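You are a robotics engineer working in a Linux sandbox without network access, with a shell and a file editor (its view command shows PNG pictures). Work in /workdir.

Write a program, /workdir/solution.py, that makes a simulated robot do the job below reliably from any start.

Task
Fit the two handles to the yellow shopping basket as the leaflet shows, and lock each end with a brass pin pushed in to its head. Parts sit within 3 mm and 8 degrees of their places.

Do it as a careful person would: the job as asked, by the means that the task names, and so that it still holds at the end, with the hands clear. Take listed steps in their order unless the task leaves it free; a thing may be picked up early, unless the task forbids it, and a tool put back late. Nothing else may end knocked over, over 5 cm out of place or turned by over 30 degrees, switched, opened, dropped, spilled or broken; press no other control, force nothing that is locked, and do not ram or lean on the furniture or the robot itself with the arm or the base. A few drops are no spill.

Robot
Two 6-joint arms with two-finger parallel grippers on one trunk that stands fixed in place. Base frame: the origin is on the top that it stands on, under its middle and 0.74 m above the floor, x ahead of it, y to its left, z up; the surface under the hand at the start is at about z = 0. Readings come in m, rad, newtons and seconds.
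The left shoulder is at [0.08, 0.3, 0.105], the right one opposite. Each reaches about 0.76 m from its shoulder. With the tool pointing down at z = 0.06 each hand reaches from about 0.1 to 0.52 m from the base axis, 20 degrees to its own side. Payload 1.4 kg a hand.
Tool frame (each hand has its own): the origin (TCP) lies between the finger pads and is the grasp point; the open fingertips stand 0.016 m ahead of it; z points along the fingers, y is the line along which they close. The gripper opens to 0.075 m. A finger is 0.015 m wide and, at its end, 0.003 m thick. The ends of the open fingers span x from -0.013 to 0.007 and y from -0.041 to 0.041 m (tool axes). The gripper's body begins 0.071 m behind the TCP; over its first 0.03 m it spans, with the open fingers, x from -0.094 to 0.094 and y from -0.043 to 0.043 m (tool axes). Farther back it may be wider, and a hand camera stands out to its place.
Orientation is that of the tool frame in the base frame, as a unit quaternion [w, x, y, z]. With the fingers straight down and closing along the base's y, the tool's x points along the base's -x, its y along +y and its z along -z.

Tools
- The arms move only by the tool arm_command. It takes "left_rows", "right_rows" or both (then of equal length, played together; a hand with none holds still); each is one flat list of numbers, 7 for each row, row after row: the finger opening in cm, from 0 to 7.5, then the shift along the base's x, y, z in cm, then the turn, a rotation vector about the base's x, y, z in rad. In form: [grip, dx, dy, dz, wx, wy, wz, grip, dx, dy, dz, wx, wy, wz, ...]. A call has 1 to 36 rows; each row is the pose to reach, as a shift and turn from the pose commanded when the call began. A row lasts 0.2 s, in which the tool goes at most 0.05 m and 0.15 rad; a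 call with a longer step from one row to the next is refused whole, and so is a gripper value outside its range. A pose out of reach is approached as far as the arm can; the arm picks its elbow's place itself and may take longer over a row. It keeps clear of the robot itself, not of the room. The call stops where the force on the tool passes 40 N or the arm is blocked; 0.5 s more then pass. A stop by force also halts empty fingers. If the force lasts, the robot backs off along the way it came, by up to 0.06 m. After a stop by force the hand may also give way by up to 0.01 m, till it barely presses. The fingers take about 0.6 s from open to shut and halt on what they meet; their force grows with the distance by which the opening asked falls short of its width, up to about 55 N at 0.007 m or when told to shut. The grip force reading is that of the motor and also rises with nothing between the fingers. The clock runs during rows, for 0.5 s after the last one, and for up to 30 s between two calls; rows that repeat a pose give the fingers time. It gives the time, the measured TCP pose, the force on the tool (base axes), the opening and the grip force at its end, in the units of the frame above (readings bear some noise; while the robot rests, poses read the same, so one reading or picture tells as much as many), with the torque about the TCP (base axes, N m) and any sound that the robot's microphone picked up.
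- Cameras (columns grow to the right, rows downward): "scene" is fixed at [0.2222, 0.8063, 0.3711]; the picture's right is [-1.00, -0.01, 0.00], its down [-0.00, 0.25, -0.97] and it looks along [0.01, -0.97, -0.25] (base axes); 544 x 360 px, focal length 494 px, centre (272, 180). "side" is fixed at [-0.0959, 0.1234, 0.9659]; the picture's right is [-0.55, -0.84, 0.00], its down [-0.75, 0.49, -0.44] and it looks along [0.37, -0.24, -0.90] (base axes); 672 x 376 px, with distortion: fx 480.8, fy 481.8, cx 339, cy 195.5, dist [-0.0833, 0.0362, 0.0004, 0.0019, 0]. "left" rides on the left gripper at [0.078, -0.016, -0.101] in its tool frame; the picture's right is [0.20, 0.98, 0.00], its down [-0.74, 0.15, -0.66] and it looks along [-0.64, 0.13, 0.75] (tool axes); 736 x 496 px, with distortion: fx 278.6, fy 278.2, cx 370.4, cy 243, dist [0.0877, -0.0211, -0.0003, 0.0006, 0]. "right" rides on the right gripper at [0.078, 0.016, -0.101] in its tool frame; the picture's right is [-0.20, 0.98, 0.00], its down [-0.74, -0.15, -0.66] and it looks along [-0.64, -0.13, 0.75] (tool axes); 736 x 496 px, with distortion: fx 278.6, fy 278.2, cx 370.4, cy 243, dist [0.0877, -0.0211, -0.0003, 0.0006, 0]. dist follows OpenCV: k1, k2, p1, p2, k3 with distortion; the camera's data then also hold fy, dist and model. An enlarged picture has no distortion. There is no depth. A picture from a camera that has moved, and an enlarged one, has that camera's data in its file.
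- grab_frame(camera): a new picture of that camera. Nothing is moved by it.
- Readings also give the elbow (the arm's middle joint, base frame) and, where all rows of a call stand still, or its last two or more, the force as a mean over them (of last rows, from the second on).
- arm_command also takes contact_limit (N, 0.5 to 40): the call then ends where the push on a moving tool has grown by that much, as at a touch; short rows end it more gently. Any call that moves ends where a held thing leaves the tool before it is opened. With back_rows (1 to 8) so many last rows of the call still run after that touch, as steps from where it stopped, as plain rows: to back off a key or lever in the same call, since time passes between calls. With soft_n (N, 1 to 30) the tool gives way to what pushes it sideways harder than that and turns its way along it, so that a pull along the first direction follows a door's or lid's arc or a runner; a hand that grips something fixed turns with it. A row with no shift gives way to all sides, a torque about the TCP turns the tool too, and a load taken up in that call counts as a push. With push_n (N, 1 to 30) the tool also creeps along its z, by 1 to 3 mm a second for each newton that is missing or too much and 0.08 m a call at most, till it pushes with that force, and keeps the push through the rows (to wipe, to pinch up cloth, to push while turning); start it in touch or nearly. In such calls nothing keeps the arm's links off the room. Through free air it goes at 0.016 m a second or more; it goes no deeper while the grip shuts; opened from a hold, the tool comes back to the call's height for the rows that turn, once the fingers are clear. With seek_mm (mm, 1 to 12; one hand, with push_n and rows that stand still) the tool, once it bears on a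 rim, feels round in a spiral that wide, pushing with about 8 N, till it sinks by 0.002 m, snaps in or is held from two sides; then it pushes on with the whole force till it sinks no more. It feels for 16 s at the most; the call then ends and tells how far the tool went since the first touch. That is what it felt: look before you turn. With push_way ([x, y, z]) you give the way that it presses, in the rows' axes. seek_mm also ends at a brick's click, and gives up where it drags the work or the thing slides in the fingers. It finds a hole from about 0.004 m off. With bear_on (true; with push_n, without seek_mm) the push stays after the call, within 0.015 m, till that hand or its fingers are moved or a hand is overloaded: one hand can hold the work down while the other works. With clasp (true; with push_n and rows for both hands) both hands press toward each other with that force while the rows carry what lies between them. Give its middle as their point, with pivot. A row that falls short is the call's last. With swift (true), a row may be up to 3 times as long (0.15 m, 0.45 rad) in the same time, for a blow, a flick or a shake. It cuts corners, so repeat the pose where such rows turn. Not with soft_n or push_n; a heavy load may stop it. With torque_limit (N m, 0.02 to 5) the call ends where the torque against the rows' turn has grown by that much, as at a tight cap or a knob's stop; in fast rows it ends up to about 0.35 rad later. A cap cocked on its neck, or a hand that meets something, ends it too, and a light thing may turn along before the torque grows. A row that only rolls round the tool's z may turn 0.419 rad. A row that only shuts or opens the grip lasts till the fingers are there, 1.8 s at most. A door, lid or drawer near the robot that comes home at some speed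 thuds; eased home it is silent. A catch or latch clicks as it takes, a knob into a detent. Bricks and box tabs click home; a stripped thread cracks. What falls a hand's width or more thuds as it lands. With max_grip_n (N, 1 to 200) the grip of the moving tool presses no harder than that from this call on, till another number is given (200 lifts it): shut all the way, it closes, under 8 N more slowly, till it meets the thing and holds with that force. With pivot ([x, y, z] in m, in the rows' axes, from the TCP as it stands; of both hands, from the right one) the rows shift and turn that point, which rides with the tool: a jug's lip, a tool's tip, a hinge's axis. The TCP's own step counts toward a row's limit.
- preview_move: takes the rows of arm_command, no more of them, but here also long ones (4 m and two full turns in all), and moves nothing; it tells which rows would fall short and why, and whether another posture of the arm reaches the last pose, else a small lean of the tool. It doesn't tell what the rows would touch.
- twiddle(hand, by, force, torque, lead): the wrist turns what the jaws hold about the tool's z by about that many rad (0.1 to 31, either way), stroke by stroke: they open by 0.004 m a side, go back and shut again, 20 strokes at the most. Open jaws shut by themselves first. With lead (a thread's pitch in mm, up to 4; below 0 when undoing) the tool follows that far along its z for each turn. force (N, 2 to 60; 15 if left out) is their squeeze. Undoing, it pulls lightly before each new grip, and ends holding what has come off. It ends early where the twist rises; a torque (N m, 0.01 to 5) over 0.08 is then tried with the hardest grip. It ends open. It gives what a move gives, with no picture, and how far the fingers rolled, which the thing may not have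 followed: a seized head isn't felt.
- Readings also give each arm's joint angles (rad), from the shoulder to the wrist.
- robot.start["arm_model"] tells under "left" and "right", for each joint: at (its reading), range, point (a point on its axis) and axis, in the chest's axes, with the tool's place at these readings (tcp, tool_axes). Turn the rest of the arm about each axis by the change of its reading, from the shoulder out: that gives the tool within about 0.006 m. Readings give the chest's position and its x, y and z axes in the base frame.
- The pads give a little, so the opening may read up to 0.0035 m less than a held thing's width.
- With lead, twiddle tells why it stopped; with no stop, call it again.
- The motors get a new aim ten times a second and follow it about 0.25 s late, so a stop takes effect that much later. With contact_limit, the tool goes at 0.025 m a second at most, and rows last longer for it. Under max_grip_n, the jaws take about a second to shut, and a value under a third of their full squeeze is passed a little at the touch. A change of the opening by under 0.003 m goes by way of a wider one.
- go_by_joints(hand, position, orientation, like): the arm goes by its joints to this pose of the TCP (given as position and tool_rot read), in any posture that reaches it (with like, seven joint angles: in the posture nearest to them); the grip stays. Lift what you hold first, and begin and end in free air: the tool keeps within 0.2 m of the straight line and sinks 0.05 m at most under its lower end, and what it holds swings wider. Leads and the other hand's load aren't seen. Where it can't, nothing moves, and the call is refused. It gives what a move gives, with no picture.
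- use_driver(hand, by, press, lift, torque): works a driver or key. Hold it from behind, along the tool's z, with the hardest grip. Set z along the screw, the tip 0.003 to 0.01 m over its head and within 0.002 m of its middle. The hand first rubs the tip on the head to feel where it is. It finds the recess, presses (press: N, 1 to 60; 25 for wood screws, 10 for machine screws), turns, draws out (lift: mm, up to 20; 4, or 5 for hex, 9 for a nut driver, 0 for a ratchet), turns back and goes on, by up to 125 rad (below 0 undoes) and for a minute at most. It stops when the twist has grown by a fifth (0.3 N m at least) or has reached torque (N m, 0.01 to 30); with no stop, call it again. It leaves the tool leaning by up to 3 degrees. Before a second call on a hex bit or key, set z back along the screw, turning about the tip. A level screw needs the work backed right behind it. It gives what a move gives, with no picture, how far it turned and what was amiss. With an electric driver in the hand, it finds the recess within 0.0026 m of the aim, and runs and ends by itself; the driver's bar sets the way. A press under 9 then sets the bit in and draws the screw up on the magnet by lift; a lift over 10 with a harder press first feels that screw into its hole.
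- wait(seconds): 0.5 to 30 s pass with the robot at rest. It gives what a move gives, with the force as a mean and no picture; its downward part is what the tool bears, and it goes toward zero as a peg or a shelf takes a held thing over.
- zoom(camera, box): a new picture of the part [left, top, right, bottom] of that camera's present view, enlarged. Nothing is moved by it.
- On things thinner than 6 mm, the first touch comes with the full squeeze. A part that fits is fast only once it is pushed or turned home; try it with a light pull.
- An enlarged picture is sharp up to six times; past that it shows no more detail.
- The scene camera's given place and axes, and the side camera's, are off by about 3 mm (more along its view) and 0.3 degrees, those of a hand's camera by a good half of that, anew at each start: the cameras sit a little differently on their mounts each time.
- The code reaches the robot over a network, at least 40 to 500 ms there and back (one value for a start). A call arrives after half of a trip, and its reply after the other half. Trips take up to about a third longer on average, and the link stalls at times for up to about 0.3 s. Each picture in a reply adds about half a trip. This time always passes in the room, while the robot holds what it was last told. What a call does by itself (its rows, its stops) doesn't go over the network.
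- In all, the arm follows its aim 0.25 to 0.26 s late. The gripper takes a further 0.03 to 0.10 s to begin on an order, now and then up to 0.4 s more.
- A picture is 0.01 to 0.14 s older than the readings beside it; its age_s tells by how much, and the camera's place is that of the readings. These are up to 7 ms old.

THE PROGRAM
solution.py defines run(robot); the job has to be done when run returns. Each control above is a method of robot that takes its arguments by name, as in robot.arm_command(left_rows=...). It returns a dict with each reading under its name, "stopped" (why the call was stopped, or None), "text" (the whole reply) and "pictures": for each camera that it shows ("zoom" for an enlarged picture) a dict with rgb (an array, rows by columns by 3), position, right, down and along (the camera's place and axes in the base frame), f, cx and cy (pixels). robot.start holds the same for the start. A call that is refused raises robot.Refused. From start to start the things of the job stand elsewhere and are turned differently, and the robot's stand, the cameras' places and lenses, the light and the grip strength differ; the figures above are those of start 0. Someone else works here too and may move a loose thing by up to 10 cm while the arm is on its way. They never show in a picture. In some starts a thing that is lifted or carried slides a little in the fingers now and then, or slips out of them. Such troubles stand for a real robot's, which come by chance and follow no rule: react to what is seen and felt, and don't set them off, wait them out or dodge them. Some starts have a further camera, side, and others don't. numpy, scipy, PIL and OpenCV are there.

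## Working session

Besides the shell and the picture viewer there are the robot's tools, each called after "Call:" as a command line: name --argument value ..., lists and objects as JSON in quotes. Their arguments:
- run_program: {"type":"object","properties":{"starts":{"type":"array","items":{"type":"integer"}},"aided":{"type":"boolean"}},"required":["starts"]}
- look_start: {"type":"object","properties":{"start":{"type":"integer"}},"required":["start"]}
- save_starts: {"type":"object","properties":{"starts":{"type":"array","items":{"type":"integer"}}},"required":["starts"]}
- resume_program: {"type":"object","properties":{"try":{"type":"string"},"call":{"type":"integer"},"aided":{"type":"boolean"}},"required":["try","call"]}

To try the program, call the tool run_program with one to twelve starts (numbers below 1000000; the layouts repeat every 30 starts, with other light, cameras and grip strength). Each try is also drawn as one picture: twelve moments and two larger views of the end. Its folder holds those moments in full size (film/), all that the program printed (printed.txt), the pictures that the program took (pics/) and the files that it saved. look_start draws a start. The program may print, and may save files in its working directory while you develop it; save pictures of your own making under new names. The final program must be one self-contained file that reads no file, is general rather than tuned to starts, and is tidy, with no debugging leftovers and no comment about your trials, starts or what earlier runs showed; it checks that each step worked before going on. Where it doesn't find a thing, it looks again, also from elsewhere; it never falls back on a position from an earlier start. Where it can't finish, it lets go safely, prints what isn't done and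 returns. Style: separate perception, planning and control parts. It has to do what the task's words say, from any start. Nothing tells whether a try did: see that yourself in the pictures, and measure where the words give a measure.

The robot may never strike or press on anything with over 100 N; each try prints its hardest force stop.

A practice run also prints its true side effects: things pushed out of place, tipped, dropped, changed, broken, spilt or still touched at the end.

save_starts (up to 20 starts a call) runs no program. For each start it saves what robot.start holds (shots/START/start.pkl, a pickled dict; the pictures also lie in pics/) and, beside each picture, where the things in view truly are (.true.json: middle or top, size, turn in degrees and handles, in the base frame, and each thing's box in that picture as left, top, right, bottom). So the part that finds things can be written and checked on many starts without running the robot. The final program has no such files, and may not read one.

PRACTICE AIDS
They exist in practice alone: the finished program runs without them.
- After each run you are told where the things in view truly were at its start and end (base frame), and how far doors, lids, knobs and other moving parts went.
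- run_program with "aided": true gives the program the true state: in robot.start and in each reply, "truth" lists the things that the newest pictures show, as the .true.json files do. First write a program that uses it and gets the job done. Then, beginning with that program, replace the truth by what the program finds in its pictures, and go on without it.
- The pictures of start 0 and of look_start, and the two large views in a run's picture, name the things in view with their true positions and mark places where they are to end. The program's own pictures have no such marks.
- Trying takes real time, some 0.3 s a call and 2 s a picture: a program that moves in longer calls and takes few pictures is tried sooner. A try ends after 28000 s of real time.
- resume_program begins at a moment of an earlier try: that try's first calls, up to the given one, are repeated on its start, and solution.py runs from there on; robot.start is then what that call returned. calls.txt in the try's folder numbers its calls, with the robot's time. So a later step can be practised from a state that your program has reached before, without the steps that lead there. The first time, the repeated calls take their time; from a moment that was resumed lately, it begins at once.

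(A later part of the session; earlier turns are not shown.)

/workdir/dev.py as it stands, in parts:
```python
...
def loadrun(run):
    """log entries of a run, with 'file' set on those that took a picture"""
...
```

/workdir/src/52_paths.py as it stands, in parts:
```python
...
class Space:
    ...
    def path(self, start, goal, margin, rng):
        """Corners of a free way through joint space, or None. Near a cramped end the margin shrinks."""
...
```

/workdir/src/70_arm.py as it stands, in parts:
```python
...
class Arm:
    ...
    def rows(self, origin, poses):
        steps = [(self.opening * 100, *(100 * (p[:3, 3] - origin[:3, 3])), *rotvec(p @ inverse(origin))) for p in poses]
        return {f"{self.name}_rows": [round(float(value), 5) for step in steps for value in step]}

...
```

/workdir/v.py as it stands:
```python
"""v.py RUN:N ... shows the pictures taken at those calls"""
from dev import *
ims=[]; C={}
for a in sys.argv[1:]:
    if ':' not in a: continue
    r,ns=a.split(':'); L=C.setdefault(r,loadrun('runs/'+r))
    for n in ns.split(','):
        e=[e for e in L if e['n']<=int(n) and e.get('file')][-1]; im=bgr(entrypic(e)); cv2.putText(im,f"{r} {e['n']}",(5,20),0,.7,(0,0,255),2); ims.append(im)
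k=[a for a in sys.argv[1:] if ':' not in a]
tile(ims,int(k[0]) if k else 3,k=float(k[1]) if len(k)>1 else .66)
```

```bash
cd /workdir; cat src/10_base.py src/50_kinematics.py src/52_paths.py src/55_calibration.py src/56_views.py
```

```text
"""Fits two handles to a woven basket and locks their four ends with brass pins."""

import copy
import itertools
from dataclasses import dataclass, field, replace
from functools import partial

import cv2
import numpy as np
from scipy.spatial.transform import Rotation

# =============================================================================
# Rigid motions
# =============================================================================

MM = 0.001
EX, EY, EZ = np.eye(3)
CUBE = np.array(list(itertools.product((-1, 1), repeat=3)))


def turn(rotvec):
    return Rotation.from_rotvec(np.array(rotvec, float)).as_matrix()


def rotvec(matrix):
    return Rotation.from_matrix(matrix[..., :3, :3]).as_rotvec()


def pose(position=(0, 0, 0), rotation=np.eye(3)):
    result = np.eye(4)
    result[:3, :3], result[:3, 3] = rotation, position
    return result


def upright(x, y, yaw, z=0.0):
    return pose((x, y, z), turn(yaw * EZ))


def inverse(frame):
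    return np.linalg.inv(frame)


def carry(frame, points):
    """The points, given in the frame, in the axes that the frame is given in."""
    return np.asarray(points) @ frame[:3, :3].T + frame[:3, 3]


def nudge(step):
    """The motion of a six-vector: shift, then rotation vector."""
    return pose(step[:3], turn(step[3:]))


def six(frame):
    return np.r_[frame[:3, 3], rotvec(frame)]


def shifted(frame, shift):
    return pose(shift) @ frame


def yaw_of(frame):
    return np.arctan2(frame[1, 0], frame[0, 0])


def wrap(angle, period=2 * np.pi):
    return (angle + period / 2) % period - period / 2


def unit(vector):
    return vector / np.maximum(np.linalg.norm(vector, axis=-1, keepdims=True), 1e-12)


def length(vector):
    return np.linalg.norm(vector, axis=-1)


# =============================================================================
# Planning: the arms' geometry
# =============================================================================

SIDES = {"left": 1.0, "right": -1.0}
OPEN = 0.075
# Joints: azimuth, shoulder, elbow, wrist pitch, wrist lean, roll.
JOINT_LOW = np.array([-2.0, -1.536, 0.56, -1.536, -1.536, -2.059])
JOINT_HIGH = np.array([2.0, 2.059, 3.054, 1.536, 1.536, 2.059])
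UPPER_ARM, FOREARM, WRIST_DROP = 0.264, np.array([0.245, 0, 0.06]), 0.074
WRIST_TO_TCP = np.array([0.044, 0, 0.1662])
FINGERS_DOWN = np.diag([-1.0, 1.0, -1.0])
JOINT_OFFSETS = np.array([(0, 0, 0), (0.02, 0, 0.105), (0, 0, UPPER_ARM), FOREARM, (0, 0, -WRIST_DROP), (0, 0, 0)])
JOINT_AXES = (2, 1, 1, 1, 0, 2)
JOINT_ZEROS = np.array([0, 0, np.pi / 2, np.pi / 2, 0, 0])


def arm_base(side):
    return np.array([0.06, 0.3 * side, 0.0])


def rest_joints(side):
    return np.array([0.15 * side, -0.5, 1.55, 1.3, 0, 0])


def link_frames(side, joints):
    """Frames of the six links and of the tool, for joint angles of any array shape."""
    angles = np.asarray(joints) - JOINT_ZEROS
    frame = np.broadcast_to(pose(arm_base(side)), (*angles.shape[:-1], 4, 4))
    frames = []
    for index, axis in enumerate(JOINT_AXES):
        step = np.tile(pose(JOINT_OFFSETS[index]), (*angles.shape[:-1], 1, 1))
        a, b = (axis + 1) % 3, (axis + 2) % 3
        step[..., a, a] = step[..., b, b] = np.cos(angles[..., index])
        step[..., b, a] = np.sin(angles[..., index])
        step[..., a, b] = -step[..., b, a]
        frame = frame @ step
        frames.append(frame)
    return [*frames, frame @ pose(FINGERS_DOWN @ WRIST_TO_TCP, FINGERS_DOWN)]


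def tool_frame(side, joints):
    return link_frames(side, joints)[-1]


def joints_for(side, tools):
    """Joint angles, elbow up, for tool poses of any array shape; not a number where out of reach."""
    wrist = tools[..., :3, 3] - tools[..., :3, :3] @ WRIST_TO_TCP - arm_base(side)
    azimuth = np.arctan2(wrist[..., 1], wrist[..., 0])
    rows = tools[..., :3, :3] @ FINGERS_DOWN
    cos, sin = np.cos(azimuth)[..., None], np.sin(azimuth)[..., None]
    ahead, aside = cos * rows[..., 0, :] + sin * rows[..., 1, :], cos * rows[..., 1, :] - sin * rows[..., 0, :]
    lean = -np.arcsin(np.clip(aside[..., 2], -1, 1))
    pitch, roll = np.arctan2(ahead[..., 2], rows[..., 2, 2]), np.arctan2(aside[..., 0], aside[..., 1])
    out = length(wrist[..., :2]) - JOINT_OFFSETS[1, 0] + WRIST_DROP * np.sin(pitch)
    up = wrist[..., 2] - JOINT_OFFSETS[1, 2] + WRIST_DROP * np.cos(pitch)
    span = np.hypot(out, up)
    spread = (UPPER_ARM ** 2 + span ** 2 - FOREARM @ FOREARM) / (2 * UPPER_ARM * span)
    shoulder = np.arctan2(out, up) - np.arccos(np.where(np.abs(spread) < 0.99, spread, np.nan))
    rise = np.arctan2(up - UPPER_ARM * np.cos(shoulder), out - UPPER_ARM * np.sin(shoulder))
    elbow = np.arctan2(FOREARM[2], FOREARM[0]) - rise - shoulder + np.pi / 2
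    return np.stack([azimuth, shoulder, elbow, pitch + np.pi - shoulder - elbow, lean, roll], -1)


def joint_room(joints):
    """The smallest distance of any joint from its end; below zero where out of reach."""
    return np.nan_to_num(np.minimum(joints - JOINT_LOW, JOINT_HIGH - joints).min(-1), nan=-1.0)


def hull_points(pieces, spacing):
    """Points along all lines between the corners of each convex piece, thinned to about the spacing."""
    blend = np.linspace(0, 1, 21)[:, None, None, None]
    cloud = np.concatenate([(blend * piece[:, None] + (1 - blend) * piece).reshape(-1, 3) for piece in pieces])
    kept, gaps = [], np.full(len(cloud), np.inf)
    for point in np.concatenate(pieces):
        if len(kept) == 0 or length(np.array(kept) - point).min() > 2 * MM:
            kept.append(point)
            gaps = np.minimum(gaps, length(cloud - point))
    while gaps.max() > spacing:
        kept.append(cloud[gaps.argmax()])
        gaps = np.minimum(gaps, length(cloud - kept[-1]))
    return np.array(kept)


def beads(start, end, count, radius):
    return np.c_[np.linspace(start, end, count), np.full(count, radius)]


FINGER_POINTS = np.r_[hull_points(FINGER_PIECES[:1], 6 * MM), hull_points([*FINGER_PIECES[1:], CARRIAGE], 14 * MM)]
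PALM_POINTS = hull_points([PALM], 18 * MM)
# Balls (x, y, z, radius) that fill each link, by the link's index.
LINK_BALLS = {1: beads((0, 0, 0.03), (0, 0, UPPER_ARM), 6, 0.042),
              2: beads((0.04, 0, 0.06), FOREARM, 6, 0.037),
              3: np.r_[beads((0.035, 0, -0.025), (0.055, 0, -0.074), 2, 0.035), beads((0.07, 0, -0.074), 0, 1, 0.033)]}


def hand_balls(side, gap):
    """Balls that make up the hand, in tool axes: fingers first."""
    finger = FINGER_POINTS + gap / 2 * EY
    points = np.r_[finger, finger * (1, -1, 1), PALM_POINTS]
    camera = (0.086, -0.0176 * side, -0.11)
    return np.r_[np.c_[points, np.zeros(len(points))],
                 beads((-0.044, 0, -0.11), (-0.044, 0, -0.185), 4, 0.032), beads((-0.08, 0, -0.105), 0, 1, 0.022),
                 beads((-0.005, 0, -0.11), camera, 9, 0.007), beads(camera, 0, 1, 0.019)]


def guard_balls(side, gap):
    """The coarser hand that the robot reckons with when it keeps clear of its own body."""
    finger = np.r_[beads((0, -0.003, 0.007), (0, 0.02, -0.062), 8, 0.015),
                   beads((-0.083, 0.016, -0.066), (-0.02, -0.002, -0.019), 7, 0.02)] + (0, gap / 2, 0, 0)
    return np.r_[finger, finger * (1, -1, 1, 1), beads((-0.058, 0, -0.083), (-0.02, 0, -0.081), 3, 0.047),
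                 beads((-0.044, 0, -0.11), (-0.044, 0, -0.185), 4, 0.036),
                 beads((0.071, -0.013 * side, -0.116), (0.087, -0.019 * side, -0.11), 3, 0.02)]


def placed(frames, balls):
    """Balls given in the frames (N, 4, 4), in base axes: (N, M, 4)."""
    centres = balls[:, :3] @ frames[:, :3, :3].transpose(0, 2, 1) + frames[:, None, :3, 3]
    return np.concatenate([centres, np.broadcast_to(balls[:, 3:], (*centres.shape[:2], 1))], -1)


# =============================================================================
# Planning: room to move
# =============================================================================

PLENTY, GUIDED = 22 * MM, 7 * MM
JOINT_LEVERS = np.array([0.35, 0.35, 0.3, 0.22, 0.16, 0.11])


@dataclass
class Box:
    """An obstacle, its edges rounded. Slack is credited to the distance from one that the hand's camera has in sight."""
    frame: np.ndarray
    half: np.ndarray
    rounding: float = 0.0
    slack: float = 0.0

    def bounds(self):
        return self.frame[:3, 3], np.abs(self.frame[:3, :3]) @ self.half

    def distance(self, points):
        beyond = np.abs((points - self.frame[:3, 3]) @ self.frame[:3, :3]) - (self.half - self.rounding)
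        return length(np.maximum(beyond, 0)) + np.minimum(beyond.max(-1), 0) + (self.slack - self.rounding)

    def corners(self):
        return carry(self.frame, CUBE * self.half)

    def hides(self, eye, points):
        """Which of the points lie behind the box for an eye at that place."""
        start = (eye - self.frame[:3, 3]) @ self.frame[:3, :3]
        sight = (points - self.frame[:3, 3]) @ self.frame[:3, :3] - start + 1e-9
        first, second = (-self.half - start) / sight, (self.half - start) / sight
        enter, leave = np.minimum(first, second).max(-1), np.maximum(first, second).min(-1)
        return (enter < leave) & (leave > 0) & (enter < 1)


def box_between(frame, low, high):
    low, high = np.array(low, float), np.array(high, float)
    return Box(frame @ pose((low + high) / 2), np.abs(high - low) / 2)


def box_along(start, end, half_width):
    start, end = np.array(start, float), np.array(end, float)
    along = unit(end - start)
    across = unit(np.cross(along, EX if abs(along[0]) < 0.9 else EY))
    return Box(pose((start + end) / 2, np.c_[along, across, np.cross(along, across)]),
               np.array([length(end - start) / 2, half_width, half_width]))


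def rounded(box, radius):
    """The box, grown by the radius on all sides."""
    return Box(box.frame, box.half + radius, radius)


def capsule(start, end, radius):
    return rounded(box_along(start, end, 0), radius)


def basket_boxes(frame):
    x, y = BASKET_HALF + 2.5 * MM
    walls = [((-x, side * y, 0), (x, side * (y - 5 * MM), BASKET_HEIGHT)) for side in (-1, 1)]
    walls += [((side * x, -y, 0), (side * (x - 5 * MM), y, BASKET_HEIGHT)) for side in (-1, 1)]
    return [box_between(frame, *ends) for ends in [*walls, *socket_boxes()]]


def basket_hull(frame):
    return box_between(frame, (*-BASKET_HALF - 2 * MM, 0), (*BASKET_HALF + 2 * MM, BASKET_HEIGHT))


def basket_mouth(frame):
    """The space from which a thing would fall into the basket."""
    return box_between(frame, (*-BASKET_HALF + 0.015, 0), (*BASKET_HALF - 0.015, 1))


def holder_box(frame):
    return box_between(frame, HOLDER_SIZE * (-0.5, -0.5, 0), HOLDER_SIZE * (0.5, 0.5, 1))


def wall_box(y):
    return box_between(np.eye(4), (-0.3, y - 0.3, 0), (0.9, y, 0.8))


def leaflet_boxes(frame):
    """The leaning board and the stand behind it; the frame is at the middle of its foot, x pointing behind it."""
    board = frame @ pose(rotation=turn(LEAFLET_LEAN * EY))
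    return [box_between(board, (0, -LEAFLET_HALF, 0), (0.1, LEAFLET_HALF, LEAFLET_SLOPE)),
            box_between(frame, (0.1, -LEAFLET_HALF, 0), (0.2, LEAFLET_HALF, 0.18))]


def handle_boxes(frame):
    angles = np.linspace(0, np.pi, 7)
    line = np.r_[[SOCKET_X * EX], np.c_[SOCKET_X * np.cos(angles), 0 * angles, ARCH_Z + SOCKET_X * np.sin(angles)], [-SOCKET_X * EX]]
    return [Box(frame @ pose((a + b) / 2, np.c_[unit(b - a), EY, np.cross(unit(b - a), EY)]),
                np.array([length(b - a) / 2 + MM, HANDLE_THICKNESS / 2, LEG_WIDTH / 2 + MM])) for a, b in zip(line, line[1:])]


def pin_boxes(frame):
    return [box_between(frame, (-HEAD_HALF, -HEAD_RADIUS, -HEAD_RADIUS), (PIN_TIP, HEAD_RADIUS, HEAD_RADIUS))]


# The arms' feet and the post between them.
ROBOT_BOXES = [*(rounded(box_between(pose(arm_base(side)), (-0.021, -0.092, 0), (0.021, 0.092, 0.047)), 0.017) for side in (-1, 1)),
               *(capsule(arm_base(side), arm_base(side) + 0.105 * EZ, 0.045) for side in (-1, 1)),
               capsule((0, 0, 0), (0, 0, 0.033), 0.054), capsule((0, 0, 0), (0, 0, 0.082), 0.037),
               capsule((0, 0, 0.1), (-0.173, 0, 0.55), 0.023)]
# The same as the robot guards them; then its shoulder and upper arm, by their links' indices.
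GUARDED_BODY = [*(capsule(arm_base(side) + (0.002, -0.073, 0.042), arm_base(side) + (0.002, 0.073, 0.042), 0.034) for side in (-1, 1)),
                capsule((0.009, 0, 0.035), (-0.008, 0, 0.066), 0.039), capsule((0.015, 0, 0.055), (-0.161, 0, 0.553), 0.013)]
GUARDED_LINKS = {0: capsule((0.01, 0, 0.107), (0.021, 0, 0.103), 0.043), 1: capsule((0, 0, 0.032), (-0.055, 0, 0.258), 0.04)}


def arm_boxes(side, joints, gap):
    """A resting arm as an obstacle for the other one."""
    frames = link_frames(side, joints)
    shoulder, elbow, wrist, hand = (frames[index][:3, 3] for index in (1, 2, 3, 4))
    wide = max(0.045, gap / 2 + 0.027)
    tool = frames[-1]
    return [capsule(shoulder, elbow, 0.044), box_along(carry(frames[2], (0, 0, 0.05)), wrist, 0.038),
            box_between(frames[3], (-0.035, -0.036, -0.105), (0.1, 0.036, 0.035)),
            box_along(hand, carry(tool, (-0.044, 0, -0.08)), 0.032),
            box_between(tool, (-0.095, -wide, -0.12), (0.008, wide, -0.03)),
            box_between(tool, (-0.052, -gap / 2 - 0.017, -0.03), (0.006, gap / 2 + 0.017, 0.016)),
            box_along(carry(tool, (0, 0, -0.11)), carry(tool, (0.105, -0.02 * side, -0.11)), 0.018)]


def clearance(balls, obstacles, room):
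    """Lowers each entry of room to the distance of that set of balls (N, M, 4) from the obstacles."""
    if not balls.size:
        return room
    centres, radii = balls[..., :3], balls[..., 3]
    low, high = (centres - radii[..., None]).min(1), (centres + radii[..., None]).max(1)
    for obstacle in obstacles:
        middle, span = obstacle.bounds()
        rows = np.flatnonzero((np.maximum(low - middle, middle - high) - span).max(1) < room)
        if len(rows):
            near = (np.abs(centres[rows] - middle) - span).max(-1) - radii[rows] < room[rows, None]
            index, columns = np.nonzero(near)
            rows = rows[index]
            np.minimum.at(room, rows, obstacle.distance(centres[rows, columns]) - radii[rows, columns])
    return room


@dataclass
class Space:
    """What one arm has to keep clear of, with its opening, the balls of what it carries and where that may not go."""
    side: float
    obstacles: list
    other_arm: list
    gap: float
    load: np.ndarray = field(default_factory=lambda: np.zeros((0, 4)))
    offsets: np.ndarray = field(default_factory=lambda: np.zeros(6))
    barred: list = field(default_factory=list)

    def joints(self, tools):
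        return joints_for(self.side, tools)

    def room(self, joints, enough=0.03, near_tips=0.0):
        """The distance to the nearest obstacle for each set of joint angles, up to enough.

        Fingertips and what they hold are guided by sight, so near_tips is credited to them.
        """
        shape = np.shape(joints)[:-1]
        joints = np.reshape(joints, (-1, 6))
        result = np.full(len(joints), -1.0)
        valid = np.flatnonzero(joint_room(joints - self.offsets) > 0)
        for chunk in np.array_split(valid, len(valid) // 300 + 1) if len(valid) else ():
            result[chunk] = self._room(joints[chunk], enough, near_tips)
        return result.reshape(shape)

    def _room(self, joints, enough, near_tips):
        """The wrist also keeps ahead of the arm's upright axis, past which the arm would swing round."""
        frames = link_frames(self.side, joints)
        hand = hand_balls(self.side, self.gap)
        guided = np.r_[np.clip(1.3 - length(hand[:, [0, 2]]) / 0.06, 0, 1), np.ones(len(self.load))]
        balls = placed(frames[-1], np.r_[hand, self.load])
        room = np.minimum(enough, (balls[..., 2] - balls[..., 3] + 0.03 * guided * (near_tips > 0)).min(1))
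        room = np.minimum(room, np.sum((frames[4] - frames[0])[:, :3, 3] * frames[0][:, :3, 0], -1) - 0.02)
        balls[..., 3] -= near_tips * guided
        upper, fore, wrist = (placed(frames[index], balls) for index, balls in LINK_BALLS.items())
        links = np.concatenate([upper[:, 2:], fore, wrist], 1)
        room = clearance(balls, self.obstacles + self.other_arm, room)
        room = clearance(links, self.obstacles + self.other_arm, np.minimum(room, (links[..., 2] - links[..., 3]).min(1)))
        room = clearance(balls[:, len(hand):], ROBOT_BOXES + self.barred, room)
        return self._body_room(joints - self.offsets, room)

    def _body_room(self, readings, room):
        """The robot guards its own body by the joints' readings."""
        frames, hand = link_frames(self.side, readings), guard_balls(self.side, self.gap)
        room = clearance(placed(frames[-1], hand), GUARDED_BODY + self.other_arm, room)
        room = clearance(np.concatenate([placed(frames[index], LINK_BALLS[index]) for index in (2, 3)], 1), ROBOT_BOXES, room)
        for index, link in GUARDED_LINKS.items():
            room = clearance(placed(inverse(frames[index]) @ frames[-1], hand), [link], room)
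        return room

    def load_room(self, balls):
        return clearance(balls, self.obstacles + self.other_arm + ROBOT_BOXES, np.full(len(balls), PLENTY)).min()

    def least_room(self, ways, room=None):
        """For each way, a row of tool poses with guided fingertips, the least room on it; no more than the room given."""
        joints = self.joints(ways)
        room = np.minimum(PLENTY if room is None else room, 0.14 * joint_room(joints - self.offsets).min(1) + 2 * MM)
        for column in joints.swapaxes(0, 1):
            open_ways = room > 0
            room[open_ways] = np.minimum(room[open_ways], self.room(column[open_ways], PLENTY, GUIDED))
        return room

    def path(self, start, goal, margin, rng):
        """Corners of a free way through joint space, or None. Near a cramped end the margin shrinks."""
        ends = np.array([start, goal])
        end_rooms = self.room(ends, margin) - 1.5 * MM

        def free(joints):
            away = np.abs((joints[:, None] - ends) * JOINT_LEVERS).sum(-1)
            return (self.room(joints, margin) >= np.minimum(margin, (end_rooms + 0.05 * away).min(1))).all()

        def passable(first, second):
            way = np.linspace(first, second, int(np.abs((second - first) * JOINT_LEVERS).sum() / 0.012) + 2)
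            return free(way[2::5]) and free(way)

        if passable(start, goal):
            return [start, goal]
        trees = [[(start, None)], [(goal, None)]]
        for attempt in range(600):
            grown, other = trees[attempt % 2], trees[1 - attempt % 2]
            near = start + np.clip(rng.uniform(-0.3, 1.3), 0, 1) * (goal - start)
            aim = near + rng.uniform(0.2, 1) * (rng.normal(size=6) * (0.3, 0.35, 0.35, 0.4, 0.4, 0.5) - (0, 0.2, 0.35, 0.1, 0, 0))
            aim = np.clip(aim, JOINT_LOW + 0.1, JOINT_HIGH - 0.1)
            if free(aim[None]) and link_to(grown, aim, passable) and link_to(other, aim, passable):
                return shortened(branch(trees[0])[::-1] + branch(trees[1])[1:], passable)
        return None


def link_to(tree, aim, passable):
    for index in np.argsort([length((node - aim) * JOINT_LEVERS) for node, _ in tree])[:2]:
        if passable(tree[index][0], aim):
            tree.append((aim, index))
            return True
    return False


def branch(tree):
    """The nodes from the newest one back to the root."""
    index, nodes = len(tree) - 1, []
    while index is not None:
        node, index = tree[index]
        nodes.append(node)
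    return nodes


def shortened(corners, passable):
    for index in range(len(corners) - 2, 0, -1):
        before, corner, after = corners[index - 1:index + 2]
        closer = (before + after) / 4 + corner / 2
        if passable(before, after):
            del corners[index]
        elif passable(before, closer) and passable(closer, after):
            corners[index] = closer
    return corners


def between(start, end, count):
    """Poses on the straight line from one pose to another, both included."""
    spin = rotvec(end @ inverse(start))
    return np.array([pose(start[:3, 3] + share * (end[:3, 3] - start[:3, 3]), turn(share * spin) @ start[:3, :3])
                     for share in np.linspace(0, 1, count + 1)])


# =============================================================================
# Perception: where the hands truly are
# =============================================================================

class Calibration:
    """A Kalman filter over both arms' errors and the basket's place, fed by sights of the basket.

    Per arm: joint offsets, passing joint errors (play and sag), the foot's tilt and the camera's seat.
    """

    OFFSET, PASSING, FOOT, SEAT, SIZE = slice(0, 6), slice(6, 12), slice(12, 15), slice(15, 21), 21
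    PASSING_SPREAD = np.radians([0.18, 0.15, 0.15, 0.25, 0.2, 0.2])
    SPREAD = np.r_[np.radians([1.2, 0.8, 0.8, 1.2, 2.0, 2.0]), PASSING_SPREAD, np.radians([0.3, 0.3, 0.01]),
                   np.full(3, 1.3 * MM), np.radians([0.15, 0.15, 0.15])]
    BASKET = slice(2 * SIZE, 2 * SIZE + 3)

    def __init__(self):
        self.state = np.zeros(2 * self.SIZE + 3)
        self.covariance = np.diag(np.r_[self.SPREAD, self.SPREAD, np.ones(3)] ** 2)

    def _of(self, side):
        return slice(0, self.SIZE) if side > 0 else slice(self.SIZE, 2 * self.SIZE)

    def _foot(self, side, errors):
        return pose(arm_base(side), turn(errors[self.FOOT])) @ pose(-arm_base(side))

    def true_tool(self, side, joints, state=None):
        errors = (self.state if state is None else state)[self._of(side)]
        return self._foot(side, errors) @ tool_frame(side, joints + errors[self.OFFSET] + errors[self.PASSING])

    def read_tools(self, side, tools):
        """The poses to command so that the tool truly comes to these."""
        errors = self.state[self._of(side)]
        joints = joints_for(side, inverse(self._foot(side, errors)) @ tools)
        return tool_frame(side, joints - errors[self.OFFSET] - errors[self.PASSING])

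    def offsets(self, side):
        return self.state[self._of(side)][self.OFFSET].copy()

    def seat(self, side, state=None):
        return nudge((self.state if state is None else state)[self._of(side)][self.SEAT])

    @property
    def basket(self):
        return upright(*self.state[self.BASKET])

    def moved(self, side, travel):
        """Passing errors fade as the joints travel."""
        keep = np.exp(-np.minimum(np.abs(travel) / 0.01, 0.3) - np.abs(travel).sum() / 1.5)
        index = np.arange(len(self.state))[self._of(side)][self.PASSING]
        self.state[index] *= keep
        self.covariance[index] *= keep[:, None]
        self.covariance[:, index] *= keep
        self.covariance[index, index] += (1 - keep ** 2) * self.PASSING_SPREAD ** 2

    def sight(self, side, joints, mount, seen, information, moved):
        """Learns from the standing basket's pose in the camera's axes. Tells whether it agreed with what was known.

        If the basket may have been moved, its old place is forgotten.
        """
        def miss(state):
            camera = self.true_tool(side, joints, state) @ mount @ self.seat(side, state)
            return six(inverse(camera @ seen) @ upright(*state[self.BASKET]))

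        prior, covariance = self.state.copy(), self.covariance.copy()
        if moved:
            basket = self.true_tool(side, joints) @ mount @ self.seat(side) @ seen
            prior[self.BASKET] = (*basket[:2, 3], yaw_of(basket))
            covariance[self.BASKET] = covariance[:, self.BASKET] = 0
            covariance[self.BASKET, self.BASKET] = np.diag([0.05, 0.05, 0.3]) ** 2
        noise = 3 * np.linalg.inv(information) + np.diag(np.r_[np.full(3, 0.15 * MM), np.full(3, 0.001)] ** 2)
        used = np.r_[np.arange(len(prior))[self._of(side)], np.arange(len(prior))[self.BASKET]]
        state, slopes = prior, np.zeros((6, len(prior)))
        for _ in range(2):
            here = miss(state)
            for index in used:
                slopes[:, index] = (miss(state + 1e-5 * (np.arange(len(state)) == index)) - here) / 1e-5
            surprise = slopes @ (state - prior) - here
            weight = np.linalg.inv(slopes @ covariance @ slopes.T + noise)
            gain = covariance @ slopes.T @ weight
            state = prior + gain @ surprise
        self.surprise = surprise @ weight @ surprise
        if self.surprise > (80 if moved else 40):
            return False
        covariance -= gain @ slopes @ covariance
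        self.state, self.covariance = state, (covariance + covariance.T) / 2
        return True


# =============================================================================
# Planning: where to look from
# =============================================================================

def survey_postures(side, mount, rng):
    """Postures from which the hand's camera looks down at the table."""
    joints = rng.uniform((-1.7, -1.0, 0.9, 0.0, -0.9, -1.9), (0.7, 0.5, 2.4, 1.42, 0.9, 1.9), (30000, 6)) * (side, 1, 1, 1, 1, 1)
    tools = tool_frame(side, joints)
    cameras = tools @ mount
    ahead = cameras[:, :3, :3] @ unit(np.array([0, -0.35, 1]))
    aim = cameras[:, :3, 3] + ahead * (cameras[:, 2, 3:] - 0.05) / np.maximum(-ahead[:, 2:], 1e-3)
    joints = joints[in_work_area(aim) & (tools[:, 2, 3] > 0.15) & (cameras[:, 2, 3] > 0.17)][:2500]
    return joints[Space(side, [], [], OPEN).room(joints) > 0.025]


def aimed_postures(side, mount, eyes, target, rng):
    """Postures with the camera at one of the eyes and the target somewhere in its picture, above the fingers."""
    along = unit(target - eyes)
    right = unit(np.cross(along, rng.normal(size=eyes.shape)))
    aside = Rotation.from_rotvec(rng.uniform((-0.5, -0.5, 0), (-0.1, 0.5, 0), eyes.shape)).as_matrix()
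    cameras = np.tile(np.eye(4), (len(eyes), 1, 1))
    cameras[:, :3, :3], cameras[:, :3, 3] = np.stack([right, np.cross(along, right), along], -1) @ aside, eyes
    joints = joints_for(side, cameras @ inverse(mount))
    return joints[joint_room(joints) > 0.12]


class Viewpoints:
    """Postures of one arm, from which to choose a place for its camera."""

    def __init__(self, side, mount, lens, joints):
        self.joints, self.cameras, self.lens = joints, tool_frame(side, joints) @ mount, lens
        self.eyes = self.cameras[:, :3, 3]

    def sees(self, points, hiding):
        """For each posture and point: whether it shows in the picture, clear of the fingers and the boxes."""
        parts = []
        for cameras in np.array_split(self.cameras, len(self.cameras) * len(points) // 200000 + 1):
            eyes = cameras[:, None, :3, 3]
            seen = self.lens.shows(self.lens.project((points - eyes) @ cameras[:, :3, :3]))
            rows, columns = np.nonzero(seen)
            for box in hiding:
                seen[rows, columns] &= ~box.hides(eyes[rows, 0], points[columns])
            parts.append(seen)
        return np.concatenate(parts)

    def sees_basket(self, basket, hiding):
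        """For each posture, the share of the basket that shows."""
        return self.sees(carry(basket_hull(basket).frame, 0.7 * CUBE * basket_hull(basket).half), hiding).mean(1)

    def apart_from(self, boxes, points):
        """For each posture, the share of the points that have none of the boxes before or behind them."""
        eyes = self.eyes[:, None]
        far = eyes + unit(points - eyes)
        return 1 - np.any([box.hides(eyes, far) for box in boxes] + [np.zeros(far.shape[:2])], 0).mean(1)

    def travel(self, joints):
        return length((self.joints - joints) * JOINT_LEVERS)

    def ranked(self, scores, space, start, margin=0.022):
        """Indices of the free postures that score above zero, best first; near ones are preferred."""
        order = np.argsort(-scores / (1 + 0.5 * self.travel(start)))[:400]
        order = order[scores[order] > 0]
        return order[space.room(self.joints[order], margin) >= margin]


def around(rng, frame, low, high, count=6000):
    return carry(frame, rng.uniform(low, high, (count, 3)))


def handle_eyes(handle, rng):
    """Places that face a handle's flat side from somewhat above."""
    yaw, rise, distance = rng.uniform((-0.85, 0.1, 0.16), (0.85, 0.95, 0.34), (8000, 3)).T
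    yaw += np.pi * rng.integers(2, size=len(yaw))
    offsets = distance[:, None] * np.c_[np.sin(yaw) * np.cos(rise), np.cos(yaw) * np.cos(rise), np.sin(rise)]
    return carry(handle, offsets + ARCH_Z * EZ)


def bare_behind(eyes, points, scene, boxes):
    """For each eye (N, 1, 3), the share of its points behind which only the table top shows."""
    sight = unit(points - eyes)
    ground = eyes + sight * eyes[..., 2:] / np.maximum(-sight[..., 2:], 0.05)
    on_table = (ground[..., 0] > 0) & (ground[..., 0] < 0.6) & (ground[..., 1] < 0.5)
    hidden = [box.hides(eyes, ground) for box in [*scene.obstacles(), basket_hull(scene.basket), *ROBOT_BOXES, *boxes]]
    return (on_table & ~np.any(hidden, 0)).mean(1)
```

```bash
cd /workdir; cat dev.py | head -80; cat > tmp/q.py <<'E'
import sys; sys.path.insert(0,'/workdir')
from dev import *
L=loadrun('029_start33')
for e in L:
    if 222<=e['n']<=246 and e['name']=='arm_command':
        r=e['read']; rows=np.array(e['kw']['right_rows']).reshape(-1,7) if 'right_rows' in e['kw'] else None
        print(e['n'],len(rows) if rows is not None else None, rows[-1].round(2) if rows is not None else '', np.array(r['right_position']), r['right_contact_force'], np.round(r['right_joint angles'],2), r.get('stopped'),[k for k in r if 'reach' in k or 'short' in k])
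E
python tmp/q.py; python v.py 029_start33:224,229,245,246 2 0.8
```

```text
import glob,json,pickle,os,sys
for f in sorted(glob.glob('/workdir/src/*.py')): exec(compile(open(f).read(),f,'exec'))
np.set_printoptions(precision=4,suppress=True,linewidth=160)
def loadpic(run,n):
    f=glob.glob(f'{run}/pics/{n:03d}_*.json')[0]; P=json.load(open(f))
    P['rgb']=cv2.imread(f[:-5]+'.png')[:,:,::-1].copy(); return Picture(P)
def bgr(p): return np.clip(p.rgb[:,:,::-1],0,255).astype(np.uint8).copy()
def tile(ims,n,out='/workdir/tmp/a.png',k=1):
    H=max(i.shape[0] for i in ims);W=max(i.shape[1] for i in ims)
    cs=[np.pad(i,((0,H-i.shape[0]),(0,W-i.shape[1]),(0,0))) for i in ims]
    while len(cs)%n: cs.append(np.zeros_like(cs[0]))
    im=np.vstack([np.hstack(cs[i:i+n]) for i in range(0,len(cs),n)])
    if k!=1: im=cv2.resize(im,None,fx=k,fy=k,interpolation=cv2.INTER_AREA)
    cv2.imwrite(out,im)
def dots(im,uv,col,k=1,r=1):
    for u,v in np.reshape(uv,(-1,2)):
        if abs(u)<5000 and abs(v)<5000: cv2.circle(im,(int(((u+.5)*k-.5)*16),int(((v+.5)*k-.5)*16)),int(r*16),col,-1,cv2.LINE_AA,4)
def toolpose(d,h):
    q=d[h+'_tool_rot']; return pose(d[h+'_position'],Rotation.from_quat([*q[1:],q[0]]).as_matrix())
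def draw(P,k=1):
    im=bgr(P); im[P.free==0]=im[P.free==0]//2+np.array([60,0,0],np.uint8)
    return cv2.resize(im,None,fx=k,fy=k,interpolation=cv2.INTER_CUBIC) if k!=1 else im
def draw_basket(P,T,k=1,im=None):
    im=draw(P,k) if im is None else im
    m=WEAVE_MODEL.match(P,T,1.5*MM); dots(im,P.pixels(carry(T,m.points)),(0,0,255),k,1)
    for lo,hi in socket_boxes(): dots(im,P.pixels(carry(T,np.array(list(itertools.product(*zip(lo,hi)))))),(255,0,255),k,1.2)
    return im
def draw_outline(model,P,T,k=1,im=None,reach=MM):
    im=draw(P,k) if im is None else im
    pts,_,_=model.outline(carry(inverse(T),P.eye)); dots(im,P.pixels(carry(T,pts)),(255,0,0),k,1.3)
    m=match_outline(model,P,T,reach); dots(im,m.pixels,(0,0,255),k,1.1)
    return im
def mmdeg(T): return (six(T)*[1e3,1e3,1e3,57.3,57.3,57.3]).round(2)
def loadrun(run):
    """log entries of a run, with 'file' set on those that took a picture"""
    run=glob.glob(f'/workdir/runs/{run:03d}_*')[0] if isinstance(run,int) else run
    L=pickle.load(open(run+'/dump.pkl','rb'))
    F=[f for f in sorted(glob.glob(run+'/pics/*.json'),key=lambda f:int(os.path.basename(f).split('_')[0])) if not os.path.basename(f).startswith('000') and 'true' not in f]
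    E=[e for e in L if e['name'] in('grab_frame','zoom')]
    F=F[len(F)-len(E):]
    for e,f in zip(E,F): e['file']=f
    return L
def entrypic(e):
    f=e['file']; P=json.load(open(f)); P['rgb']=cv2.imread(f[:-5]+'.png')[:,:,::-1].copy(); h=e['kw']['camera']
    first=sorted(glob.glob(os.path.dirname(f)+f'/*_{h}.png'))[0]
    P=Picture(P,white_balance(cv2.imread(first)[:,:,::-1])); P.h=h
    if h in SIDES:
        P.tool=toolpose(e['read'],h); P.mount=inverse(P.tool)@P.camera; P.gap=e['read'][h+'_finger_gap']
        if e.get('extra'): P.tool,P.mount=e['extra'][h]; P.camera=P.tool@P.mount
        P.cover([carry(P.tool,p) for p in gripper_pieces(P.gap)],0.02)
    return P
def survey(run):
    """plain pictures of a survey run, with the cameras of the final calibration"""
    L=loadrun(run); D=pickle.load(open(run+'/sweep.pkl','rb')); cal=Calibration(); cal.state=D['cal'].copy()
    for side in(1,-1): cal.state[cal._of(side)][cal.PASSING]=0
    out=[];zooms=[]
    for e in L:
        if e['name'] not in('grab_frame','zoom'): continue
        P=entrypic(e); h=e['kw']['camera']; side=SIDES[h]; raw=Picture(dict(json.load(open(e['file'])),rgb=P.rgb))
        rd=toolpose(e['read'],h); ang=joints_for(side,rd); P.camera=cal.true_tool(side,ang)@inverse(rd)@raw.camera@cal.seat(side)
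        o=[k for k in SIDES if k!=h][0]; oj=joints_for(-side,cal.true_tool(-side,joints_for(-side,toolpose(e['read'],o))))
        P.cover([b.corners() for b in arm_boxes(-side,oj,OPEN)+arm_boxes(side,joints_for(side,cal.true_tool(side,ang)),OPEN)[:2]],.02)
        P.note=e['note']; (out if e['name']=='grab_frame' else zooms).append(P)
    truth=[]
    for e in L:
        for x in e['truth'] or []:
            if not any(y['name']==x['name'] and length(np.array(y['centre'])-x['centre'])<.004 for y in truth): truth.append(x)
    return out,zooms,D['basket'],truth

def trace(*a): pass
def truths(*a): pass
class Halt(Exception): pass
def station_at(run,n):
    """a Station as it was just after call n; its robot raises Halt"""
    L=loadrun(run); e=L[n-1]; x=(L[n] if n<len(L) else e)['extra']
    class R:
        Refused=ValueError
        def __getattr__(s,name):
            def call(**kw): raise Halt(name)
            return callTraceback (most recent call last):
  File "/workdir/tmp/q.py", line 3, in <module>
    L=loadrun('029_start33')
  File "/workdir/dev.py", line 37, in loadrun
    L=pickle.load(open(run+'/dump.pkl','rb'))
                  ~~~~^^^^^^^^^^^^^^^^^^^^^^
FileNotFoundError: [Errno 2] No such file or directory: '029_start33/dump.pkl'
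```

View /workdir/tmp/a.png

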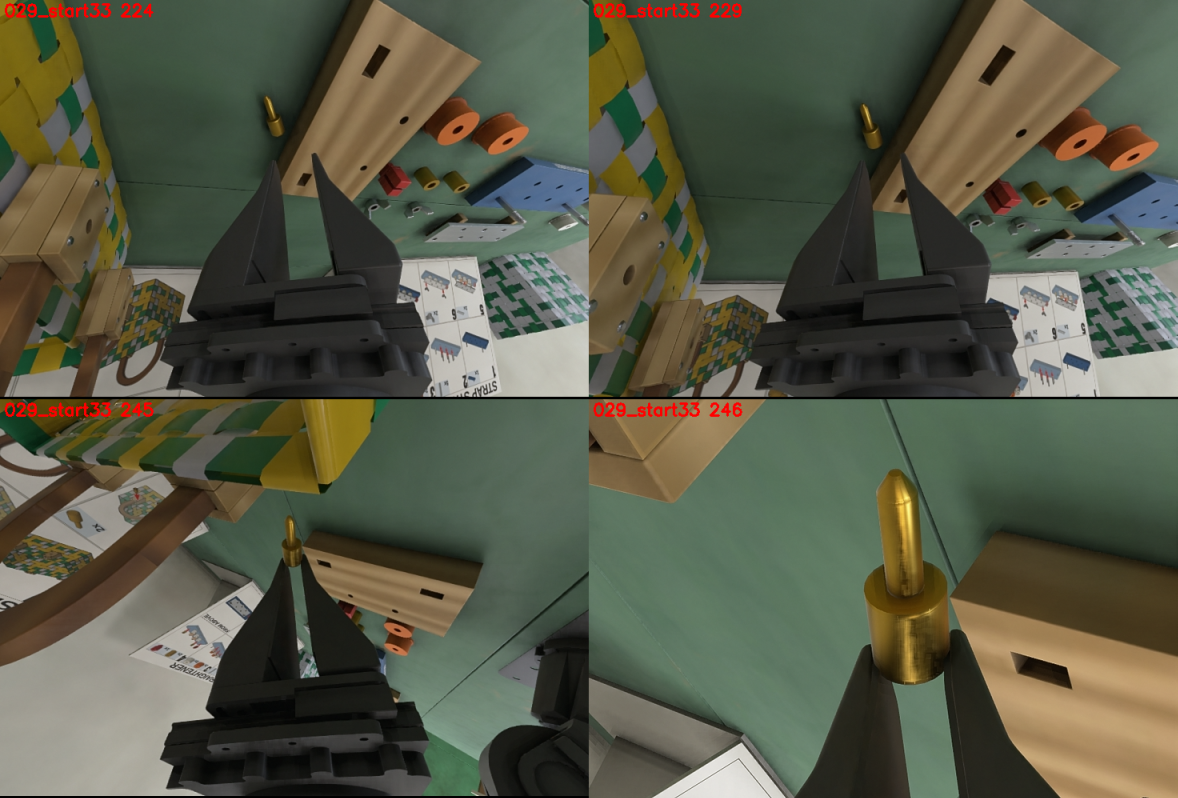

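```bash
cd /workdir; cat > tmp/q.py <<'E'
import sys; sys.path.insert(0,'/workdir')
from dev import *
def show(run,a,b,h):
  L=loadrun('runs/'+run)
  for e in L:
    if a<=e['n']<=b and e['name']=='arm_command':
        r=e['read']; rows=np.array(e['kw'][h+'_rows']).reshape(-1,7) if h+'_rows' in e['kw'] else None
        print(e['n'],len(rows) if rows is not None else None, rows[-1].round(2) if rows is not None else '', np.array(r[h+'_position']), r[h+'_contact_force'], np.round(r[h+'_joint angles'],2), r.get('stopped'),[k for k in r if 'reach' in k or 'short' in k])
if __name__=='__main__':
  show(sys.argv[1],int(sys.argv[2]),int(sys.argv[3]),sys.argv[4])
E
python tmp/q.py 029_start44 467 483 left; cat src/34_parts.py
```

```text
467 None  [0.2819 0.3259 0.3173] [-0.5, -0.3, -0.1] [-0.14 -0.48  0.    1.52  1.29  1.55  0.04] None []
468 30 [  2.2  -14.24 -49.98 -23.17   0.14  -0.18  -1.93] [ 0.139  -0.1739  0.0881] [-0.1, -0.3, 1.3] [ 1.37  0.27  0.    1.87  0.17  1.36 -0.39] None []
471 5 [ 2.2  -0.16 -0.37 -3.24  0.02 -0.   -0.01] [ 0.1372 -0.1763  0.0555] [-0.8, 3.8, 1.3] [ 1.38  0.33  0.    1.91  0.09  1.37 -0.39] None []
472 1 [ 2.2   0.01 -0.13  0.02  0.    0.   -0.  ] [ 0.1369 -0.1759  0.0532] [0.3, 1.0, -0.2] [ 1.38  0.34  0.    1.91  0.09  1.37 -0.39] None []
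473 1 [ 2.2   0.04 -0.17  0.25 -0.   -0.    0.  ] [ 0.1381 -0.1783  0.0572] [0.4, 2.9, 0.1] [ 1.38  0.34  0.    1.9   0.1   1.37 -0.39] None []
476 3 [ 2.2  -0.26  0.01 -2.18 -0.01  0.   -0.04] [ 0.1359 -0.185   0.0485] [0.0, -1.9, 2.8] [ 1.38  0.36  0.    1.92  0.02  1.35 -0.41] None []
477 1 [ 2.2  -0.04  0.68 -1.31  0.03  0.01 -0.  ] [ 0.1329 -0.1771  0.0293] [1.0, 0.6, 4.7] [ 1.38  0.38  0.    1.94  0.01  1.34 -0.42] None []
478 1 [ 2.2   0.26 -0.11  0.61 -0.   -0.    0.  ] [ 0.1345 -0.1761  0.0296] [-0.4, -0.2, -1.0] [ 1.37  0.38  0.    1.94  0.03  1.34 -0.42] None []
479 1 [ 2.2   0.09 -0.23 -0.25 -0.   -0.    0.  ] [ 0.1354 -0.1772  0.029 ] [-0.6, 2.6, 0.4] [ 1.37  0.39  0.    1.93  0.03  1.34 -0.42] None []
480 1 [ 2.2   0.   -0.12 -0.25  0.    0.   -0.  ] [ 0.1352 -0.1773  0.0288] [-0.6, 2.9, 1.5] [ 1.37  0.39  0.    1.93  0.03  1.34 -0.42] None []
481 1 [ 2.2   0.02 -0.11 -0.25 -0.   -0.    0.  ] [ 0.136  -0.1786  0.029 ] [-0.5, 2.2, 2.8] [ 1.37  0.39  0.    1.92  0.03  1.33 -0.42] None []
482 1 [0. 0. 0. 0. 0. 0. 0.] [ 0.136  -0.1793  0.0281] [-0.5, 1.5, 2.2] [ 1.37  0.4   0.    1.92  0.03  1.33 -0.42] None []
483 9 [ 0.    0.04  0.08  6.72 -0.   -0.    0.  ] [ 0.1384 -0.175   0.082 ] [0.1, 0.2, -1.1] [ 1.36  0.32  0.    1.78  0.28  1.33 -0.43] None []


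# =============================================================================
# Perception: the shapes of handles, pins and holders
# =============================================================================

class HandleShape:
    """A flat arch. Origin: midway between the ends of its legs; x across the legs, z up."""

    colour = staticmethod(handle_colour)
    ROUNDING = 0.7 * MM

    def __init__(self):
        edges = []
        for sign, rim in itertools.product((-1, 1), (-1, 1)):
            x = sign * (SOCKET_X + rim * LEG_WIDTH / 2)
            edges += [((x, 0, z), (sign * rim, 0, 0), HANDLE_THICKNESS) for z in np.arange(9 * MM, ARCH_Z, 3 * MM)]
            for angle in np.arange(0.04, np.pi / 2, 0.08):
                out = np.array([sign * np.cos(angle), 0, np.sin(angle)])
                edges.append((abs(x) * out + ARCH_Z * EZ, rim * out, HANDLE_THICKNESS))
            edges += [((sign * SOCKET_X + rim * x, 0, 0), -EZ, 5 * MM) for x in np.array([0.7, 2.1, 3.5]) * MM]
        self.points, self.normals, self.thickness = map(np.array, zip(*edges))

    def outline(self, eye):
        """Points, tangents and outward directions of the outline that an eye at that place sees.

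        A face seen at a grazing angle mirrors its surroundings and so counts as lying outside.
        """
        sight = unit(eye - self.points)
        rim = np.sum(self.normals * sight, -1)
        parts = []
        for face in (-1, 1):
            flat = face * sight[:, 1]
            use = (np.maximum(rim, flat) > 0.25) & (np.minimum(rim, flat) < 0.14)
            corner, tangents = self.normals[use] + face * EY, np.cross(self.normals[use], EY)
            across = unit(np.cross(tangents, sight[use]))
            across *= np.sign(np.sum(across * corner, -1))[:, None]
            points = self.points[use] + face * self.thickness[use, None] / 2 * EY + self.ROUNDING * (across - corner)
            parts.append((points, tangents, across))
        return [np.concatenate(column) for column in zip(*parts)]


class PinShape:
    """A round pin. Origin: the middle of its head; x points to its tip."""

    colour = staticmethod(brass_colour)
    # Corners of its profile: place along x, and radius.
    PROFILE = np.array([(-HEAD_HALF, 0), (-HEAD_HALF, HEAD_RADIUS - 0.9 * MM), (-HEAD_HALF + 0.9 * MM, HEAD_RADIUS),
                        (HEAD_HALF, HEAD_RADIUS), (HEAD_HALF + 1e-6, SHANK_RADIUS), (PIN_TIP - 2.4 * MM, SHANK_RADIUS),
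                        (PIN_TIP, MM)])

    def outline(self, eye):
        """Points, tangents and outward directions of the outline that an eye at that place sees."""
        toward = unit(eye * (0, 1, 1))
        aside = np.cross(EX, toward)
        edges = []
        for (low, radius), (high, _) in self.PROFILE[2:4], self.PROFILE[4:6]:
            sine = radius / max(length(eye[1:]), 1.1 * radius)
            for out in (sine * toward + sign * np.sqrt(1 - sine ** 2) * aside for sign in (-1, 1)):
                edges += [(x * EX + radius * out, EX, out) for x in np.arange(low + 0.8 * MM, high - 0.4 * MM, 0.9 * MM)]
        for index, facing, count in ((1, -1, 36), (2, -1, 36), (3, 1, 36), (5, 1, 16), (6, 1, 8)):
            x, radius = self.PROFILE[index]
            for angle in np.arange(count) * 2 * np.pi / count:
                out = np.cos(angle) * toward + np.sin(angle) * aside
                edges.append((x * EX + radius * out, np.cross(EX, out), unit(facing * EX + out)))
        points, tangents, outward = map(np.array, zip(*edges))
        sight = unit(points - eye)
        across = unit(np.cross(sight, tangents))
        across *= np.sign(np.sum(across * outward, -1))[:, None]
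        rays = (points + 0.08 * MM * across)[:, None] + np.arange(-32, 32, 0.25)[:, None] * MM * sight[:, None]
        free = (length(rays[..., 1:]) > np.interp(rays[..., 0], *self.PROFILE[1:].T, left=-1, right=-1)).all(1)
        return points[free], tangents[free], across[free]


class HeldPinShape(PinShape):
    """What shows of a pin against the bare table, between the fingers of a tool at that pose in its frame."""

    def __init__(self, tool):
        self.to_tool = inverse(tool)

    @staticmethod
    def colour(rgb):
        return ramp(tint(rgb)[..., 0], -0.12, -0.03)

    def outline(self, eye):
        points, tangents, outward = super().outline(eye)
        rays = (points + 0.4 * MM * outward)[:, None] + np.arange(-70, 30)[:, None] * MM * unit(points - eye)[:, None]
        x, y, z = np.moveaxis(carry(self.to_tool, rays), -1, 0)
        use = ~((np.abs(y) > HEAD_RADIUS - 0.8 * MM) & (x < 8 * MM) & (z < 17 * MM)).any(1)
        return points[use], tangents[use], outward[use]


class HeadShape(PinShape):
    """What shows of a pin that sits in its socket."""

    def outline(self, eye):
        parts = super().outline(eye)
        return [part[parts[0][:, 0] < HEAD_HALF - 0.2 * MM] for part in parts]


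class HolderShape:
    """The wooden block in which a handle stands. Origin: under its middle."""

    colour = staticmethod(wood_colour)

    @staticmethod
    def outline(eye):
        """Points, tangents and outward directions of the outline that an eye at that place sees."""
        edges = []
        for axis, side in itertools.product((0, 1), (-1, 1)):
            out, run = side * (EX, EY)[axis], (EY, EX)[axis]
            faces_eye = eye @ out > HOLDER_SIZE[axis] / 2
            edges += [(out * HOLDER_SIZE / 2 + share * run * HOLDER_SIZE + (not faces_eye) * HOLDER_SIZE[2] * EZ, run, out)
                      for share in np.linspace(-0.45, 0.45, 19)]
        return map(np.array, zip(*edges))


HANDLE, PIN, HEAD, HOLDER = HandleShape(), PinShape(), HeadShape(), HolderShape()


def fit_held_pin(picture, guess, tool):
    """The pin between the fingers of the tool; it may have slid or turned there."""
    shape, picture = HeldPinShape(inverse(guess) @ tool), copy.copy(picture)
    picture.free = np.ones_like(picture.free)
    spread = np.array([6 * MM, 1.5 * MM, MM, 0.001, 0.04, 0.01])
    best = Fit(guess)
    for sink, tilt in itertools.product((0, -4 * MM, 4 * MM), (0, -0.25, 0.25)):
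        start = guess @ nudge([0, 0, sink, 0, tilt, 0])
        best = max(best, fit_outline(shape, [picture], guess, spread, MM * np.array([4, 3, 2, 1.2, 0.8, 0.5]), start), key=lambda fit: fit.likeness)
        if best.likeness > 0.9:
            break
    return best


def fit_head(picture, home):
    """The head of a pin that is in, or partly in, the hole."""
    spread = np.array([5 * MM, MM, 0.7 * MM, 0.001, 0.04, 0.05])
    mouth = pose(HEAD_HALF * EX)
    guesses = [home @ mouth @ nudge([0, 0, 0, 0, -sag, skew]) @ pose(-(HEAD_HALF + out * MM) * EX)
               for out, sag, skew in ((0, 0.04, 0), (4, 0.06, 0), (8, 0.1, 0), (12, 0.17, 0), (11, 0.2, 0.18), (11, 0.2, -0.18))]
    fits = [fit_outline(HEAD, [picture], guess, spread, MM * np.array([4, 3, 2, 1, 0.6])) for guess in guesses]
    return max(fits, key=lambda fit: fit.edges * fit.likeness)


def in_fingers(held):
    """How freely a thing with that pose in the tool's axes moves between the pads, as a covariance in its own axes."""
    slopes = np.column_stack([six(inverse(held) @ nudge(1e-4 * step) @ held) / 1e-4 for step in np.eye(6)])
    return slopes @ np.diag(np.square([6 * MM, 6 * MM, 6 * MM, 0.0015, 0.1, 0.0015])) @ slopes.T


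UPRIGHT = np.array([6 * MM, 6 * MM, 6 * MM, 0.02, 0.05, 0.06])


def fit_handle(pictures, guess, spread=UPRIGHT):
    """A handle's pose, from a guess that may be off by about a leg's width."""
    starts = [guess] + [guess @ nudge([x, 0, z, 0, 0, 0]) for x, z in MM * np.array([(9, 0), (-9, 0), (0, 9), (0, -9)])]
    best = Fit(guess)
    for start in starts:
        fit = fit_outline(HANDLE, pictures, guess, spread, MM * np.array([9, 6, 4, 2.5, 1.5, 1]), start)
        best = max(best, fit, key=lambda fit: fit.likeness)
        if best.likeness > 0.7:
            break
    return best
```

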